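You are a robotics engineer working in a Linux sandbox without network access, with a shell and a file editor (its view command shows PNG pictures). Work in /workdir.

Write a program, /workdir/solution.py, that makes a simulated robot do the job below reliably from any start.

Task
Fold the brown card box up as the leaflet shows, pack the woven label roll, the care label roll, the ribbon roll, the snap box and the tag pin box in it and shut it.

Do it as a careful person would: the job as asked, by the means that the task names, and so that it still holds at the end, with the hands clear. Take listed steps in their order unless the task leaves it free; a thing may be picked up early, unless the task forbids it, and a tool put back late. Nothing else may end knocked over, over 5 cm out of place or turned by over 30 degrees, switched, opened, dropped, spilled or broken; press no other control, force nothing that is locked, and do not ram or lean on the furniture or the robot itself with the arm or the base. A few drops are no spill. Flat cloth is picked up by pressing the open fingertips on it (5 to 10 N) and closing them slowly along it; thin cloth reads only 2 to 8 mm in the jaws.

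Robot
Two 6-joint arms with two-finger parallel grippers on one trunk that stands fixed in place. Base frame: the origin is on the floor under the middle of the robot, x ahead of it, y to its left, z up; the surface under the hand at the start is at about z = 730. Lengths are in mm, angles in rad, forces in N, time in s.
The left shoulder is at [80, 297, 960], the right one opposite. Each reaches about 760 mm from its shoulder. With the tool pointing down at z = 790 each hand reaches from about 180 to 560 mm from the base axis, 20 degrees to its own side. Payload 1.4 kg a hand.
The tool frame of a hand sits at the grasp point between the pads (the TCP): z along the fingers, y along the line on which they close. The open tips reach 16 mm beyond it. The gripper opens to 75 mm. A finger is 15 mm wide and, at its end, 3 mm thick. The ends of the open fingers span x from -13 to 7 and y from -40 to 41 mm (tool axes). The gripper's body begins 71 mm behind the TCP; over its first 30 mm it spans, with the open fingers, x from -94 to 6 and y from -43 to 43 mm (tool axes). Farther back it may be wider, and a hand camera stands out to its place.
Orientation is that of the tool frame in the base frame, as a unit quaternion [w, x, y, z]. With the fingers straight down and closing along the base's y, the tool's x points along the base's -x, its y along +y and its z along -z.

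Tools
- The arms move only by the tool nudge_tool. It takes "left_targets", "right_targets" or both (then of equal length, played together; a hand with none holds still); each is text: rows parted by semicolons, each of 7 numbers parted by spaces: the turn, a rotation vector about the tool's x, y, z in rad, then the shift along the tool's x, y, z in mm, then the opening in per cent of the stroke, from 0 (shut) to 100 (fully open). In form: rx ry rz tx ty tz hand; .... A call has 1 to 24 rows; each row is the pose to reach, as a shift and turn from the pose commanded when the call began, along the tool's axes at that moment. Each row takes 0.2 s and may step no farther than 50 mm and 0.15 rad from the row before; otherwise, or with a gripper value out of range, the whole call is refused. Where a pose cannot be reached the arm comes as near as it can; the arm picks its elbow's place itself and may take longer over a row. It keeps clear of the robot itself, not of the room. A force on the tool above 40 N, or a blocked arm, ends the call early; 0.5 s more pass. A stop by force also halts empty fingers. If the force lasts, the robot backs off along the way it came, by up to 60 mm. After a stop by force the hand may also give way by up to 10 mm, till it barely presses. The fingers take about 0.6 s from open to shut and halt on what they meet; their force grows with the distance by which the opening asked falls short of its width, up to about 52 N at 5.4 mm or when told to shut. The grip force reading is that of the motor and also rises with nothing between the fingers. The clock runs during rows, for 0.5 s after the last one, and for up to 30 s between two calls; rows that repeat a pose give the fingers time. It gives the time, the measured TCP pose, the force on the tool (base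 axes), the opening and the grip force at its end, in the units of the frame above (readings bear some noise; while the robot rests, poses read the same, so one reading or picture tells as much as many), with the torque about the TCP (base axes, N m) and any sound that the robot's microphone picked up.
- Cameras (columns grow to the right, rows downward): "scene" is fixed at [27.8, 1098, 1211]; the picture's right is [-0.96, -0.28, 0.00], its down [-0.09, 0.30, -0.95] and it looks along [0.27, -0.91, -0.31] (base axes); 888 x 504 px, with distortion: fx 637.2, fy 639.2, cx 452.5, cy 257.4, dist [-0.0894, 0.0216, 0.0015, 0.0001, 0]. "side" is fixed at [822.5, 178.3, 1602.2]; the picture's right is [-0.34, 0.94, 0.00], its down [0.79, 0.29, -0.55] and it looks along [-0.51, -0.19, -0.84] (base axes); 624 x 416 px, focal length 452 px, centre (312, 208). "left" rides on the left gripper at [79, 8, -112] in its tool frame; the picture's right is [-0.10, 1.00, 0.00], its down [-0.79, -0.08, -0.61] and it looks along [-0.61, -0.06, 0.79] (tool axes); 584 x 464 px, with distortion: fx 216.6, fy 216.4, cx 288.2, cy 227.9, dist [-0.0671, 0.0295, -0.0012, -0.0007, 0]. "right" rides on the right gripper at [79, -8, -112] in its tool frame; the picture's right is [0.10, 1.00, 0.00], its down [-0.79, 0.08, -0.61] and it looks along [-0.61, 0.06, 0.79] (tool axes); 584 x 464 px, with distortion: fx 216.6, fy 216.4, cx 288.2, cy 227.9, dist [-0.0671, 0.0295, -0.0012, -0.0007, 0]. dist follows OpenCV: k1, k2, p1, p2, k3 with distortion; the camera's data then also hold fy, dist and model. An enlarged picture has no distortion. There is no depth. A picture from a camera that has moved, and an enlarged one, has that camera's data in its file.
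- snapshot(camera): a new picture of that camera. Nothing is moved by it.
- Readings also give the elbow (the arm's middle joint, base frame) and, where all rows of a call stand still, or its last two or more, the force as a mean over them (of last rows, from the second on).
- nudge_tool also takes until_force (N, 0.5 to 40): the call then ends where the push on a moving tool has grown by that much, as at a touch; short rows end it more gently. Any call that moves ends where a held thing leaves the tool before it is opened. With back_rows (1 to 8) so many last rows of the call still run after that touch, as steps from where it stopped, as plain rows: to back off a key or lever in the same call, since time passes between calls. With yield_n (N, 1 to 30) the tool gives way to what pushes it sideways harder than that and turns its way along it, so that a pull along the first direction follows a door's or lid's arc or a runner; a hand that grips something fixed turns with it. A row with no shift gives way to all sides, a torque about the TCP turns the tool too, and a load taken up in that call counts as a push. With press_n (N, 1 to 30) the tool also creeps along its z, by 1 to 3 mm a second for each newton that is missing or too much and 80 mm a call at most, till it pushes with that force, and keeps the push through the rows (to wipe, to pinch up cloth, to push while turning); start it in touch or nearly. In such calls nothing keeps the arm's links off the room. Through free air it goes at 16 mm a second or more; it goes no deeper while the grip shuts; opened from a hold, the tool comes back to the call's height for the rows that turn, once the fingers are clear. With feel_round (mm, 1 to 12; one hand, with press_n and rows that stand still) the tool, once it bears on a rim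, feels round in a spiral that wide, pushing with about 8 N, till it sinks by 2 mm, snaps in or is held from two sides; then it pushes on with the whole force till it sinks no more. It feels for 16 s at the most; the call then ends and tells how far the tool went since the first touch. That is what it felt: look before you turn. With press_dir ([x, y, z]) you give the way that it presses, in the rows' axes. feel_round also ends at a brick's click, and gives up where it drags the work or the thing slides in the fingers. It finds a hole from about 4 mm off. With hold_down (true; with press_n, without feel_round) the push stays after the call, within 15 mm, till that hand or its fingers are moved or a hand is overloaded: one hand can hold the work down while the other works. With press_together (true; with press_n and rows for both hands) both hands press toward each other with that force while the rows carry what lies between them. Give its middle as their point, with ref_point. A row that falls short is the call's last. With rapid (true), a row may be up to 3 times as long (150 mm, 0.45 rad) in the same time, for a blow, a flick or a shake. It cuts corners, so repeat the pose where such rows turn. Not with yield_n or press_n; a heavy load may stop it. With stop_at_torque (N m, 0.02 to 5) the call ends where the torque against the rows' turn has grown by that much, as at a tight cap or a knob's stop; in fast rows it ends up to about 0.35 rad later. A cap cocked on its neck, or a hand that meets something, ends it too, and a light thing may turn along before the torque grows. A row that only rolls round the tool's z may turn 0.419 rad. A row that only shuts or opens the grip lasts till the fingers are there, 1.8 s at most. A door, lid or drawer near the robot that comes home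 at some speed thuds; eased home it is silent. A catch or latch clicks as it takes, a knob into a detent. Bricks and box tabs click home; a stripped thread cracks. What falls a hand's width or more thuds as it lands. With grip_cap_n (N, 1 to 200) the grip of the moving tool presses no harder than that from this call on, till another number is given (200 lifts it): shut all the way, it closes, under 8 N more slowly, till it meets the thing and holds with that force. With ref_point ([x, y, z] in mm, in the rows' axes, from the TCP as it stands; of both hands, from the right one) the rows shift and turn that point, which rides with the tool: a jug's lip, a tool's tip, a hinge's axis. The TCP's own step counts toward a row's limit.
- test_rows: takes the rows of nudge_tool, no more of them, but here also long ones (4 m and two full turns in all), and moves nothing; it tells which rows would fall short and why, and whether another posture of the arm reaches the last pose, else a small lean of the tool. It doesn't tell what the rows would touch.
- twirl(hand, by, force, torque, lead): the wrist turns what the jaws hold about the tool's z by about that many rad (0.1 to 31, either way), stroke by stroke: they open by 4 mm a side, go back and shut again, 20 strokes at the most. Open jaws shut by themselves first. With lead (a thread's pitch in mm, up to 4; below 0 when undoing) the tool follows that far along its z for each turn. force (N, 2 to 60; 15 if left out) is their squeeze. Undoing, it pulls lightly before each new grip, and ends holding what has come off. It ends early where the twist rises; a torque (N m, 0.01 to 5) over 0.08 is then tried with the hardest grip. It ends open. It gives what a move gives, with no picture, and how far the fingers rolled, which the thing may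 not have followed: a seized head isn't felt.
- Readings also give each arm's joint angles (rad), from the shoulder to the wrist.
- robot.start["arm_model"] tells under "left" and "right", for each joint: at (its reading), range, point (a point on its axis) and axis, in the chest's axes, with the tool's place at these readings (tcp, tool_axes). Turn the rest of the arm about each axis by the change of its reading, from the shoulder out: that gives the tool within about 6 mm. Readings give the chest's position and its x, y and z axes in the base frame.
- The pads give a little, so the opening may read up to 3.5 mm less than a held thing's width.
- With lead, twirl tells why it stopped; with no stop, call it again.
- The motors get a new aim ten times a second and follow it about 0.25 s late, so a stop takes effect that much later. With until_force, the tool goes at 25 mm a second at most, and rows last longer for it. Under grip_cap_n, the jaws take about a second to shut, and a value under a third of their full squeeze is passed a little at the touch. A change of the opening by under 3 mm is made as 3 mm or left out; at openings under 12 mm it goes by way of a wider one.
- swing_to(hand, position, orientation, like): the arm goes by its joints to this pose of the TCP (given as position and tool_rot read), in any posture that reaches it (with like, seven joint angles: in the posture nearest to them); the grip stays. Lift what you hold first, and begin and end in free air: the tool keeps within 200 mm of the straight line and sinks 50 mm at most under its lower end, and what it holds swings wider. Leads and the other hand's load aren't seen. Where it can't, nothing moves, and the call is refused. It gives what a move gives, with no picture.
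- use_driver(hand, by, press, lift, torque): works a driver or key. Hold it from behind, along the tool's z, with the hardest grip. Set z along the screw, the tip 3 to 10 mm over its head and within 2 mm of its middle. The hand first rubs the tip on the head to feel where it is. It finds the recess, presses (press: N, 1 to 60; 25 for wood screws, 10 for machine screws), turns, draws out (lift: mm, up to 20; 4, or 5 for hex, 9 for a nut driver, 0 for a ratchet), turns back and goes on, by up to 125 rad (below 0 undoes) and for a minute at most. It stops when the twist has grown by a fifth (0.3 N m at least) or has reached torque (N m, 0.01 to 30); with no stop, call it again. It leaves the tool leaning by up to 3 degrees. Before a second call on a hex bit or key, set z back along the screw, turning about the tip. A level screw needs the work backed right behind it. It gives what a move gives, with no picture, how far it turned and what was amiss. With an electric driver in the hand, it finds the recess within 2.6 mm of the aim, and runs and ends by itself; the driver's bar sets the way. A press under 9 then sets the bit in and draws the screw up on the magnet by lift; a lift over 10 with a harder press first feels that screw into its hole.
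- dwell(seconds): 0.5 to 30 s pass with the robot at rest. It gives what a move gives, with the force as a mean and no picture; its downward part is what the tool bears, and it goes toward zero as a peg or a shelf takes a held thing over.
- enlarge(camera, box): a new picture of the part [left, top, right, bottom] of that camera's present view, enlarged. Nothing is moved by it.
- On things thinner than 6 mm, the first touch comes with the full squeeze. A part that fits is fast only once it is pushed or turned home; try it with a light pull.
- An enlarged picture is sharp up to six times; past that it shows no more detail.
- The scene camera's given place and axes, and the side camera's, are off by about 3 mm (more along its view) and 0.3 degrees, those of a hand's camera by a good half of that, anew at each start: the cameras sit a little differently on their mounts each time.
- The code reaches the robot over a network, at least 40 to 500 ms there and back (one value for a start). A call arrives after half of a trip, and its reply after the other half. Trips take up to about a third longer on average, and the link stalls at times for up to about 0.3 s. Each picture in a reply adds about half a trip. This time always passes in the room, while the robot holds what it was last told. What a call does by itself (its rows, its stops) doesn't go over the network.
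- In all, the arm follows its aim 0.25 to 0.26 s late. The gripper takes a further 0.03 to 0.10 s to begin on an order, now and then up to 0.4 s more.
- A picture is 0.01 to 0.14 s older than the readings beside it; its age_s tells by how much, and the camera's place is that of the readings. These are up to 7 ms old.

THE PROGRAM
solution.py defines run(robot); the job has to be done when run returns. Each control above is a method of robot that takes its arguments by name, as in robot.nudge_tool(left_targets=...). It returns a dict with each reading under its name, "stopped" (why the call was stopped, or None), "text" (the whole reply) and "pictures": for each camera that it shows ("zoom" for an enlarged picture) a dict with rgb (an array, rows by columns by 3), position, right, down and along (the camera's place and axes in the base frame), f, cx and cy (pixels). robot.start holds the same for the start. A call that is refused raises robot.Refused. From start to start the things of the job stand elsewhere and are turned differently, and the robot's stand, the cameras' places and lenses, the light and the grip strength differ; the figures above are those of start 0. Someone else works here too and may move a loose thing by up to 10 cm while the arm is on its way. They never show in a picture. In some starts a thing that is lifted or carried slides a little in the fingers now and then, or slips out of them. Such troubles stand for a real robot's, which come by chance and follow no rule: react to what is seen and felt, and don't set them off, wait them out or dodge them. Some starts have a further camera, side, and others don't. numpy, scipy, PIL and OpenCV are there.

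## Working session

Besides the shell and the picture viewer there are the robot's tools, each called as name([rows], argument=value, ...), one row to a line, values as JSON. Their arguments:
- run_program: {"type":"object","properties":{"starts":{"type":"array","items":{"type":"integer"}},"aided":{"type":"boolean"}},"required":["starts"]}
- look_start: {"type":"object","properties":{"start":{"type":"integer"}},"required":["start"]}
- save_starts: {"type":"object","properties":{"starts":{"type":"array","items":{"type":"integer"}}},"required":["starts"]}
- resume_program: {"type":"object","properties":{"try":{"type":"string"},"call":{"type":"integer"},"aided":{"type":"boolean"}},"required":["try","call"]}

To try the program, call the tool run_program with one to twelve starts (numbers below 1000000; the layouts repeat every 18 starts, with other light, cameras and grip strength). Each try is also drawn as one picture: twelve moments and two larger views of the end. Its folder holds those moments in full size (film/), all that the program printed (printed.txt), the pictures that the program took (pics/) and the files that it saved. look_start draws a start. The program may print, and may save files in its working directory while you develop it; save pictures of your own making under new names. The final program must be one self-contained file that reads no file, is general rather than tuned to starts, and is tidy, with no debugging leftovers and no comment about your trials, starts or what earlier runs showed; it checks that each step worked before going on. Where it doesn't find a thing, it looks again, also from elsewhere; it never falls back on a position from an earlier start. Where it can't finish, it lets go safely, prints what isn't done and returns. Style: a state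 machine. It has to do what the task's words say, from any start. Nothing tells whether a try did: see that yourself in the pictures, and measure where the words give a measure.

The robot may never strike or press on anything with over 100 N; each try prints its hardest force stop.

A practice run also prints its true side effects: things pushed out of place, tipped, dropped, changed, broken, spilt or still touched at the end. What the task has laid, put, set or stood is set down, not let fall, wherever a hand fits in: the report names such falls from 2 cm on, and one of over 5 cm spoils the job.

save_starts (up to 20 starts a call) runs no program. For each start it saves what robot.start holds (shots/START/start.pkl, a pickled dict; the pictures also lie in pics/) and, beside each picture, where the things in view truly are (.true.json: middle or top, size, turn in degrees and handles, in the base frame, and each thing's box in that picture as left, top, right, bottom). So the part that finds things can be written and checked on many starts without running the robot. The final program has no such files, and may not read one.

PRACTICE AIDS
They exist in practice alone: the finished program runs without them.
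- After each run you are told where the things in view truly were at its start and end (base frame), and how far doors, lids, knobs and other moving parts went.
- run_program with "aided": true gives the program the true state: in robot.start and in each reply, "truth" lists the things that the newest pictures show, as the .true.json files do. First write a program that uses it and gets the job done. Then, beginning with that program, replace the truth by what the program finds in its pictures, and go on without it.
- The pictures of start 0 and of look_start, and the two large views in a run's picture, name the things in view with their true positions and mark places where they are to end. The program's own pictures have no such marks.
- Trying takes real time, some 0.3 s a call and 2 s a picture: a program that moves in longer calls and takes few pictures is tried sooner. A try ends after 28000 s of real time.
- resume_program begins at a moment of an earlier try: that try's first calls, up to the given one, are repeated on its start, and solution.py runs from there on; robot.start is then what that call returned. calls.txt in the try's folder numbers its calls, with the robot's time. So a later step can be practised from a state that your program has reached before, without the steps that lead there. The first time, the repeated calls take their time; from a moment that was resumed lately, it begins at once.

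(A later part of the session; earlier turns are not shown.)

```bash
cd /workdir && ls && wc -l dev/*.py && cat solution.py && cat dev/ops2.py
```

```text
dev
mont.py
pics
runs
shots
solution.py
start0
v
   16 dev/caps_fit.py
  198 dev/core.py
   47 dev/dry.py
   25 dev/fric_fit.py
   44 dev/kin.py
  176 dev/ops.py
  182 dev/ops2.py
   56 dev/plan.py
   40 dev/scan.py
   40 dev/selfcoll_fit.py
   17 dev/top.py
  157 dev/vis.py
   93 dev/xp.py
 1091 total
import sys;sys.path.insert(0,'/workdir/dev')
from ops2 import *
def run(robot):
    g=begin(robot,'/workdir/runs/034_start4/sides.pkl')
    bend(g,'sideL');sense(g);bring(g,(400,15,182));bend(g,'sideR');travel(g,{h:(None,0) for h in HANDS});sense(g);g.save('sides')
    for n in ('earFR','earBR','earFL','earBL'):
        ear(g,n);sense(g,n)
    travel(g,{h:(None,0) for h in HANDS});sense(g);peek(g,'ears');g.save('ears')
from ops import *
def tr(g):
    return truth(g.call('enlarge',camera='side',box=[150,100,620,400]))
def sense(g,tag=''):
    t=tr(g);sync(g,t);print(tag,'=>',{k:(round(v) if k!='box' else [round(a) for a in v]) for k,v in t.items() if k=='box' or abs(v)>1.5});return t
def wrap(a): return (a+np.pi)%(2*np.pi)-np.pi
def boxat(b): return T_(Rz(b[2]),[b[0],b[1],TABLE+1.5])
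def drag(g,goal,edge=250,F=9,mu=.45):
    B=g.B;b0=B.x[B.ix['box']].copy();delta=np.r_[np.subtract(goal[:2],b0[:2]),wrap(goal[2]-b0[2])];obst=standing(B);w=60
    def grab(c,b,z=1.5):
        p,roll,lat=c;return boxat(b)@tool([*p,z+6*abs(lat)],[lat*np.cos(roll),lat*np.sin(roll),-1],[np.cos(roll),np.sin(roll),0])
    spots=[(x,y) for x in(-45,0,45) for y in((-20,30,80,150) if B.ang()['back']<3 else(-10,20))]
    for part in(1,.7,.45,.25):
        b1=b0+part*delta;work=[]
        for h in HANDS:
            c=[(np.hypot(p[0],p[1]-40)/15+40*lat**2,[(grab((p,r,lat),b0),w),(grab((p,r,lat),b1),w),(grab((p,r,lat),b0,60),w)],(p,r,lat)) for p in spots for r in np.arange(12)*np.pi/6 for lat in(0,-.3) if min(app(boxat(b),[*p,0])[0] for b in(b0,b1))>edge+35]
            work+=ranked(B,h,c)
        work=[o for o in sorted(work,key=lambda o:-o[0]) if o[4]>8 and rate(B,o[2],[(grab(o[3],b0),w)],obst)[0]>5]
        if work: break
    h,c=work[0][2:4];print('drag',h,c,part,'score %.0f'%work[0][4])
    travel(g,{h:(grab(c,b0,60),w/.75),OTHER[h]:(None,0)});look(g,[h]);b0=B.x[B.ix['box']].copy();delta=np.r_[b1[:2]-b0[:2],wrap(b1[2]-b0[2])];b1=b0+delta
    T=grab(c,b0);g.move(h,[grab(c,b0,10),T,(T,at(T,tip(T),-F*UP))],speed=80,hold=1)
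    n=int(max(2,np.hypot(*delta[:2])/15,abs(delta[2])/.08));Ts=[grab(c,b0+delta*(i+1)/n) for i in range(n)];T1=Ts[-1]
    run=tip(T1)-tip(T);f=mu*F*run/max(np.linalg.norm(run),25)
    g.move(h,[(T,at(T,tip(T),f-F*UP)) for T in Ts],hold=1)
    for i in range(4):
        e=(tip(T1)-tip(g.pose(h)))*[1,1,0];show(g,h,'e%s f%s'%(e.round(),f.round(1)))
        if np.linalg.norm(e)<8: break
        q=g.q(h);_,P,A=chain(h,q);J=np.cross(A,tip(T1)-P).T;C=(J/STIFF@J.T/1000)[:2,:2]
        f=f+np.r_[.8*np.linalg.solve(C,e[:2]),0];f*=min(1,9/np.linalg.norm(f));g.move(h,[(T1,at(T1,tip(T1),f-F*UP))],hold=1)
    T=g.pose(h);T[2,3]=T1[2,3];g.des[h]=B.motor(h,T);g.move(h,[(T,at(T,tip(T),-F*UP))]*2+[T,raised(T,10),raised(T,60)],speed=80)
    B.reset(B.ix['box'],b1,[6,6,.05])
def stations(name,H,B):
    along=CREASE[name][2]
    return [np.sign(H[:3,1]@B.box()[:3,1])*s for s in(0,13,26)] if along is None else along
def prise(g,name,hands=HANDS,pivot=None):
    B=g.B;H=hinge(g,name);L,length=CREASE[name][:2];lift=2*length/L;d=min(26,68-L)
    pinch=min(20,lift/.7*1.8);shove=min(4,pinch*.25);pivot=pivot or(8 if name=='flap' else 11)
    def anchor(c,t,w,f=0,gr=0,z=1.5,sh=0):
        s,lat,sx=c;t=np.radians(t);z+=6*abs(lat);T=inframe(H,[-d,s,z],[np.sin(t),lat,-np.cos(t)],[1,0,0],w,sx)
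        F=H[:3,:3]@[-shove*(gr==0)*(f>0),0,-f]
        return (T,at(T,app(H,[-d+sh*w,s+6*np.sign(lat),0]),F),gr)
    obst=standing(B);work=[]
    for h in hands:
        work+=ranked(B,h,[(200*c[1]**2+abs(c[0])/20,[key(anchor(c,-2,75,PRESS,sh=.2),75),key(anchor(c,12,62,PRESS),62),(anchor(c,-2,75,z=55)[0],75)],c) for c in product(stations(name,H,B),(-.3,-.15,0,.15,.3),(1,-1))],obst)
    w=max(work,key=lambda o:o[0]);h,c=w[2:4];print('prise',name,h,c,'score %.0f'%w[4])
    approach(g,h,anchor(c,-2.3,75)[0],100);look(g,[h]);H=hinge(g,name)
    g.move(h,[anchor(c,-2.3,75,gr=100,z=10)],speed=80,hold=1)
    g.move(h,[anchor(c,-2.3,75,gr=100),anchor(c,-2.3,75,6,100,sh=.4)],speed=40,hold=1)
    g.move(h,[anchor(c,-2.3,75,PRESS,100,sh=.4)]*2,speed=40)
    g.move(h,[anchor(c,-2.3,d+L,PRESS,sh=.25)]*5,speed=40,grip_cap_n=pinch)
    w=g.r[h+'_gripper_width'];d=float(np.clip(w-L,15,38))
    way=[anchor(c,t,w-t/4,PRESS) for t in np.linspace(-2.3,pivot,5)[1:]];f=way[-1]
    g.move(h,way+[f]*3,turn=.3,speed=60);w1=g.r[h+'_gripper_width'];show(g,h,'pivot w%.1f'%w)
    g.move(h,[(f[0],f[1],100),(f[0],f[1]/2,100),anchor(c,pivot,75,5,100),anchor(c,pivot,75,0,100,z=10),anchor(c,0,75,0,100,z=60)],turn=.4,speed=90)
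    return w1>w-12
def bend(g,name,hands=HANDS,spots=None,edge=250):
    B=g.B;H=hinge(g,name);L,length,_,final=CREASE[name];lift=2*length/L;r=L-9;side='side' in name;a0=max(10,B.ang()[name])
    def spot(c,x,z,f=0,fz=0):
        s,lat,sx=c;return inframe(H,[x,s,z+6*abs(lat)],[-.12,lat,-1],[-1,0,0],75,-sx),app(H,[x,s,z]),H[:3,:3]@[-f,0,fz],100
    push=lambda *a:loaded(*spot(*a))
    def arc(c,a):
        n=lift*np.interp(a,[132,150],[1.05,3.2 if side else 1.3]);a=np.radians(a);co,si=np.cos(a),np.sin(a)
        if a<np.pi/2: return spot(c,L*co+1.5*si,min(L*si-8,r),lift*(1.15-.2*si),.36*lift*co)
        return spot(c,r*co+1.5*si,r*si-1.5*co,n*si*(.9 if a<2.3 else .6),n*co)
    x0=L*np.cos(np.radians(a0))+9;z0=max(0,min(r,L*np.sin(np.radians(a0))-12))
    A=B.ang();A[name]=final;A.update({'ear'+e+name[-1]:-76 for e in'FB' if side})
    obst=standing(B,skip=[n for n in NAMES if NAMES.index(n) in MOVES[name]]);late=standing(B,A,skip=[name]);work=[]
    for h in hands:
        work+=ranked(B,h,[(80*c[1]**2+abs(c[0])/20,[key(push(c,x0,z0,lift),75),key(loaded(*arc(c,100)),75),key(loaded(*arc(c,final)),75),(push(c,10,85)[0],75)],c) for c in product(stations(name,H,B),(-.3,-.15,0,.15,.3),(1,-1)) if rate(B,h,[(arc(c,final)[0],75)],late)[0]>3],obst)
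    work.sort(key=lambda o:-o[0])
    if spots is None: spots=[app(inv(B.box())@H,[-x,y,0])[:2] for x in(95,135) for y in(-48,48)] if name!='flap' else [(x,y) for x in(-55,0,55) for y in (130,160)]
    spots=[p for p in spots if app(B.box(),[*p,0])[0]>edge+15]
    sc,w,o,gap=pair(work,holders(g,spots,obst,[OTHER[h] for h in hands],H[:3,0]*lift*.5));h,c,k,Th=w[2],w[3],o[2],o[3]
    print('bend',name,h,c,'score %.0f %.0f gap %.0f'%(w[4],o[4],gap),app(inv(B.box()),tip(Th)).round(),Th[:3,2].round(2))
    approach(g,h,push(c,x0,z0)[0],100,k,Th,up=60);look(g,[h]);H=hinge(g,name)
    g.play({h:g.line(h,[push(c,x0,z0+8),push(c,x0,z0,0,-(z0==0))],speed=70),k:g.line(k,hold(g,k,Th),speed=80)},hold=1)
    way=[push(c,x0-9,z0,lift*1.1)]*(a0<40)+[loaded(*arc(c,a)) for a in np.arange(min(70,a0+5),76,5)]
    g.play({h:g.line(h,way,speed=30),k:g.line(k,[hold(g,k,Th,H[:3,0]*lift*.5)[-1]])});show(g,h,'pushed')
    marks=[75,100,125,145,final]
    follow(g,h,[[arc(c,a) for a in np.linspace(a0,a1,4)[1:]] for a0,a1 in zip(marks,marks[1:])],tol=3 if side else 6)
    if not side: g.move(h,[push(c,-r,5,0,-2.2*lift)],hold=4)
    else: g.move(h,[(g.aim(h),g.push[h])],hold=4)
    show(g,h,'held')
    g.move(h,[push(c,-r*.6,r),push(c,0,L+8),push(c,10,L+14),push(c,10,85)],speed=80);g.move(k,unhold(g,k))
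    B.setang(name,.6*(final-12),6)
def fold(g,name,want,edge=250):
    for i in range(3):
        a=sense(g,name).get(name,0)
        if a>want: return True
        if a<4 and not prise(g,name): continue
        if a<4: sense(g,'prised')
        bend(g,name,edge=edge)
    return sense(g,name).get(name,0)>want
def bring(g,goal,edge=250):
    goal=np.r_[goal[:2],np.radians(goal[2])]
    for i in range(4):
        sense(g,'bring');b=g.B.x[g.B.ix['box']]
        if np.hypot(*(b-goal)[:2])<15 and abs(wrap(b[2]-goal[2]))<.1: return
        drag(g,goal,edge)
HULL=np.array([[6-t*(12+.85*d),y*(1.5+.14*d),-d] for d in range(0,57,8) for t in(0,.25,.5,.75,1) for y in(1,-1)])
def ear(g,name,hands=HANDS,final=142,edge=250):
    B=g.B;H=hinge(g,name);L=58 if 'F' in name else 52;r=L-11;sx=1 if name[-1]=='R' else -1;sy=-1 if 'F' in name else 1
    upright=hinge(g,name,{'side'+name[-1]:90});a0=B.ang()[name]
    def contact(c,a,H):
        R=Rz(c[1]*np.radians(a)*sx*sy)@c[0];a=np.radians(a);d=H[:3,:3]@[np.cos(a),0,np.sin(a)];n=H[:3,:3]@[-np.sin(a),0,np.cos(a)];up=np.sign(H[2,1])*H[:3,1]
        P=HULL@R.T;u,v,z=r+P@d,P@n,11+P@up;m=(u<L+2)&(z<46-np.maximum(0,u-L+20)/2);lead=v[m].max();m&=v>lead-.7
        p=H[:3,3]+r*d-12*up-n*(lead+1.5);p[2]=max(p[2],TABLE+11)
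        return R,p,n,(z[m]/np.maximum(u[m],5)).max()*np.cos(a),u[m].min()
    def spot(c,a,f=0,gap=0):
        R,p,n=contact(c,a,H)[:3];p=p-gap*n;return T_(R,p-16*R[:,2]),p,n*f,0
    def P(*a,**k): T,p,f,gr=spot(*a,**k);return (T,at(T,p,f),gr)
    obst=standing(B,skip=[name]);work=[];mid=app(H,[25,0,25])
    for h in hands:
        c=[]
        for o,sd,ro,k in product((-.15,0,.2,.4,.6,.8),(-.4,-.2,0,.2,.4),np.arange(-4,5)*.45,(0,.4)):
            C=(lean(B,h,mid,o,sd,ro)[:3,:3],k);tips=max(contact(C,a,upright)[3] for a in(10,30,50))
            if tips>.8: continue
            arm=min(contact(C,a,H)[4] for a in(80,110,final))
            if arm>20: c.append((4*abs(o)+6*abs(sd)+25*tips+.3*(r-arm),[(P(C,a0,gap=9)[0],0),(P(C,70)[0],0),key(P(C,final,2.5),0),(raised(P(C,a0,gap=9)[0],60),0)],C))
        work+=ranked(B,h,c,obst)
    work.sort(key=lambda o:-o[0])
    spots=[p for p in [(-sx*40,-sy*35),(0,-sy*35),(-sx*40,0)]+[(x*sx,150 if sy<0 else -95) for x in(0,-50)] if app(B.box(),[*p,0])[0]>edge+15]
    sc,w,o,gap=pair(work,holders(g,spots,standing(B),[OTHER[h] for h in hands]));h,c,k,Th=w[2],w[3],o[2],o[3]
    print(name,h,c[0][:,0].round(2),c[0][:,2].round(2),c[1],'%.2f'%max(contact(c,a,upright)[3] for a in(10,30,50)),'score %.0f %.0f %.0f gap %.0f'%(w[0],w[4],o[4],gap),app(inv(B.box()),tip(Th)).round(),Th[:3,2].round(2))
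    approach(g,h,P(c,a0,gap=9)[0],0,k,Th,60);look(g,[h]);H=hinge(g,name)
    g.play({h:g.line(h,[P(c,a0,gap=9)],speed=80),k:g.line(k,hold(g,k,Th),speed=80)})
    follow(g,h,[[spot(c,a,1.8) for a in np.linspace(a0,a1,n)] for a0,a1,n in ((a0,100,12),(110,final,4))],tol=7,speed=50,most=5,tries=2)
    g.move(h,[(g.aim(h),g.push[h])],hold=1)
    T=P(c,55)[0];g.move(h,[P(c,115,1),P(c,85),T,raised(T,60)],speed=80);g.move(k,unhold(g,k))
    B.setang(name,.6*(final-12),8)
def frontplan(g,keys,cands,hands=HANDS,counter=4,edge=250,spots=(30,45)):
    B=g.B;H=hinge(g,'front');obst=standing(B,skip=['front','top','inner']);work=[]
    for h in hands: work+=ranked(B,h,[(80*c[1]**2+abs(c[0])/20,keys(c),c) for c in cands],obst)
    work.sort(key=lambda o:-o[0]);spots=[p for p in product((-35,0,35),spots) if app(B.box(),[*p,0])[0]>edge+15]
    sc,w,o,gap=pair(work,holders(g,spots,obst,[OTHER[h] for h in hands],H[:3,0]*counter))
    print('front',w[2],w[3],'score %.0f %.0f gap %.0f'%(w[4],o[4],gap),app(inv(B.box()),tip(o[3])).round(),o[3][:3,2].round(2))
    return w[2],w[3],o[2],o[3]
def loaded(T,p,f,gr): return (T,at(T,p,f),gr)
def liftfront(g,first,hands=HANDS,Hf=10.5,tilt=.12,top=25):
    B=g.B;H=hinge(g,'front');R=95.5;lift=4.1
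    def spot(c,x,z,f=0,fz=0):
        s,lat,sx=c;return inframe(H,[x,s,z+6*abs(lat)],[-tilt,lat,-1],[-1,0,0],60,-sx),app(H,[x,s,z]),H[:3,:3]@[-f,0,fz],80
    push=lambda *a:loaded(*spot(*a))
    def chord(c,a,f):
        m=lift*min(1,a/17);a=np.radians(a);return push(c,(R-1)*np.cos(a),(R-1)*np.sin(a)-1.5,f,m/np.cos(a)-f*np.tan(a))
    def arc(c,a):
        a=np.radians(a);return spot(c,(R-1)*np.cos(a)+2*np.sin(a),(R-1)*np.sin(a)*.9-4,lift*(1.7-.6*np.sin(a)),lift*.3*np.cos(a))
    h,c,k,Th=frontplan(g,lambda c:[key(push(c,R,0,7),60),key(chord(c,top,Hf) if first else loaded(*arc(c,90)),60),(push(c,R+8,60)[0],60)],list(product((-15,0,15),(-.3,-.15,0,.15,.3),(1,-1))),hands)
    approach(g,h,push(c,R+9,0)[0],80,k,Th,60);look(g,[h]);H=hinge(g,'front')
    g.play({h:g.line(h,[push(c,R+9,8),push(c,R+9,0,0,-2)],speed=70),k:g.line(k,hold(g,k,Th),speed=80)},hold=1)
    g.play({h:g.line(h,[push(c,R,0,5,-2)],speed=30),k:g.line(k,[hold(g,k,Th,H[:3,0]*4)[-1]])},hold=1);show(g,h,'touch')
    if first:
        g.move(h,[push(c,R,0,Hf,-1)]*3+[chord(c,a,Hf) for a in np.linspace(2,top,13)]+[chord(c,top,Hf)]*5+[chord(c,top,8)],speed=60);show(g,h,'lifted')
        g.move(h,[chord(c,top-8,6),chord(c,8,3),push(c,R+12,8),push(c,R+14,60)],speed=80)
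    else:
        g.move(h,[loaded(*arc(c,a)) for a in range(6,61,3)],speed=60);show(g,h,'pushed')
        follow(g,h,[[arc(c,a) for a in(68,76,84)],[arc(c,a) for a in(88,92)]],tol=5);g.move(h,[(g.aim(h),g.push[h])],hold=4);show(g,h,'held')
        g.move(h,[loaded(*arc(c,75)),push(c,55,72),push(c,85,70),push(c,85,125)],speed=100)
    g.move(k,unhold(g,k))
def chainpoint(f,t,i,rho,off=0):
    a=np.radians(np.cumsum([f,t,i]));p=np.array([45,6.7,rho])@np.c_[np.cos(a),np.sin(a)];n=np.array([-np.sin(a[2]),np.cos(a[2])])
    return p-off*n,n
def rollfront(g,hands=HANDS):
    B=g.B;H=hinge(g,'front');A=B.ang();f0,t0,i0=A['front'],A['top'],A['inner']
    def spot(c,x,z,fx=0,fz=0,w=50,tilt=0):
        s,lat,sx=c;return inframe(H,[x,s,z+6*abs(lat)],[-tilt,lat,-1],[1,0,0],w,sx),app(H,[x,s,z]),H[:3,:3]@[fx,0,fz],w/.75
    push=lambda *a,**k:loaded(*spot(*a,**k))
    def on(c,f,t,i,F,w=50):
        p,n=chainpoint(f,t,i,34,2);d=n if f+t+i<180 else np.array([0,-1.])
        return spot(c,p[0]+2*max(0,-n[0]),p[1],*(F*d),w,np.interp(f+t+i,[60,100,130,175],[0,.25,.25,0]))
    e=chainpoint(f0,t0,i0,47,2)[0];z0=chainpoint(f0,t0,i0,30)[0][1];x0=max(e[0],45*np.cos(np.radians(f0)))+12;t1=max(t0+10,15)
    h,c,k,Th=frontplan(g,lambda c:[key(push(c,x0,z0),50),key(loaded(*on(c,91,max(t1,30),8,9.5)),50),key(loaded(*on(c,91,90,40,14,36)),36),(push(c,x0,z0+45)[0],50)],list(product((-15,0,15),(-.3,-.15,0,.15,.3),(1,-1))),hands,3,spots=(20,38))
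    approach(g,h,push(c,x0,z0)[0],50/.75,k,Th,45);look(g,[h]);H=hinge(g,'front')
    g.play({h:g.line(h,[push(c,x0,z0)],speed=70),k:g.line(k,hold(g,k,Th,H[:3,0]*3),speed=80)},hold=1)
    g.move(h,[loaded(*on(c,f,t0+(t1-t0)*u,i0+6*u,4.8*min(1,.3+u))) for u in np.linspace(0,1,9) for f in[f0+u*(91-f0)]],speed=60);show(g,h,'up')
    ts=np.linspace(t1,90,7)
    e,ex=follow(g,h,[[on(c,91,t,i0+8,9.5) for t in ts[:4]],[on(c,91,t,i0+8,11) for t in ts[4:]]],tries=2,tol=5,most=11,tag='over');hpeek(g,h,'flat',(100,100,480,400))
    e,ex=follow(g,h,[[on(c,91,90,i,13,w) for i,w in((20,48),(30,44),(38,38),(46,34))]],ex*[.5,.5,1],tol=5,most=5,tag='down');hpeek(g,h,'down',(100,100,480,400))
    z=chainpoint(91,90,46,34,2)[0][1]
    g.move(h,[push(c,2-w,z-(34-w)/6,2,-4-w/4,w) for w in(28,22,16,10)]+[push(c,-8,z-4,0,-3,10)[:2]+(0,)]*6,grip_cap_n=200);show(g,h,'shut');print(g.r['text'][-200:]);hpeek(g,h,'shut',(100,100,480,400))
    g.move(h,[push(c,-22,z,0,0,38)]*4+[push(c,-22,95,0,0,38)],speed=80);g.move(k,unhold(g,k))
```

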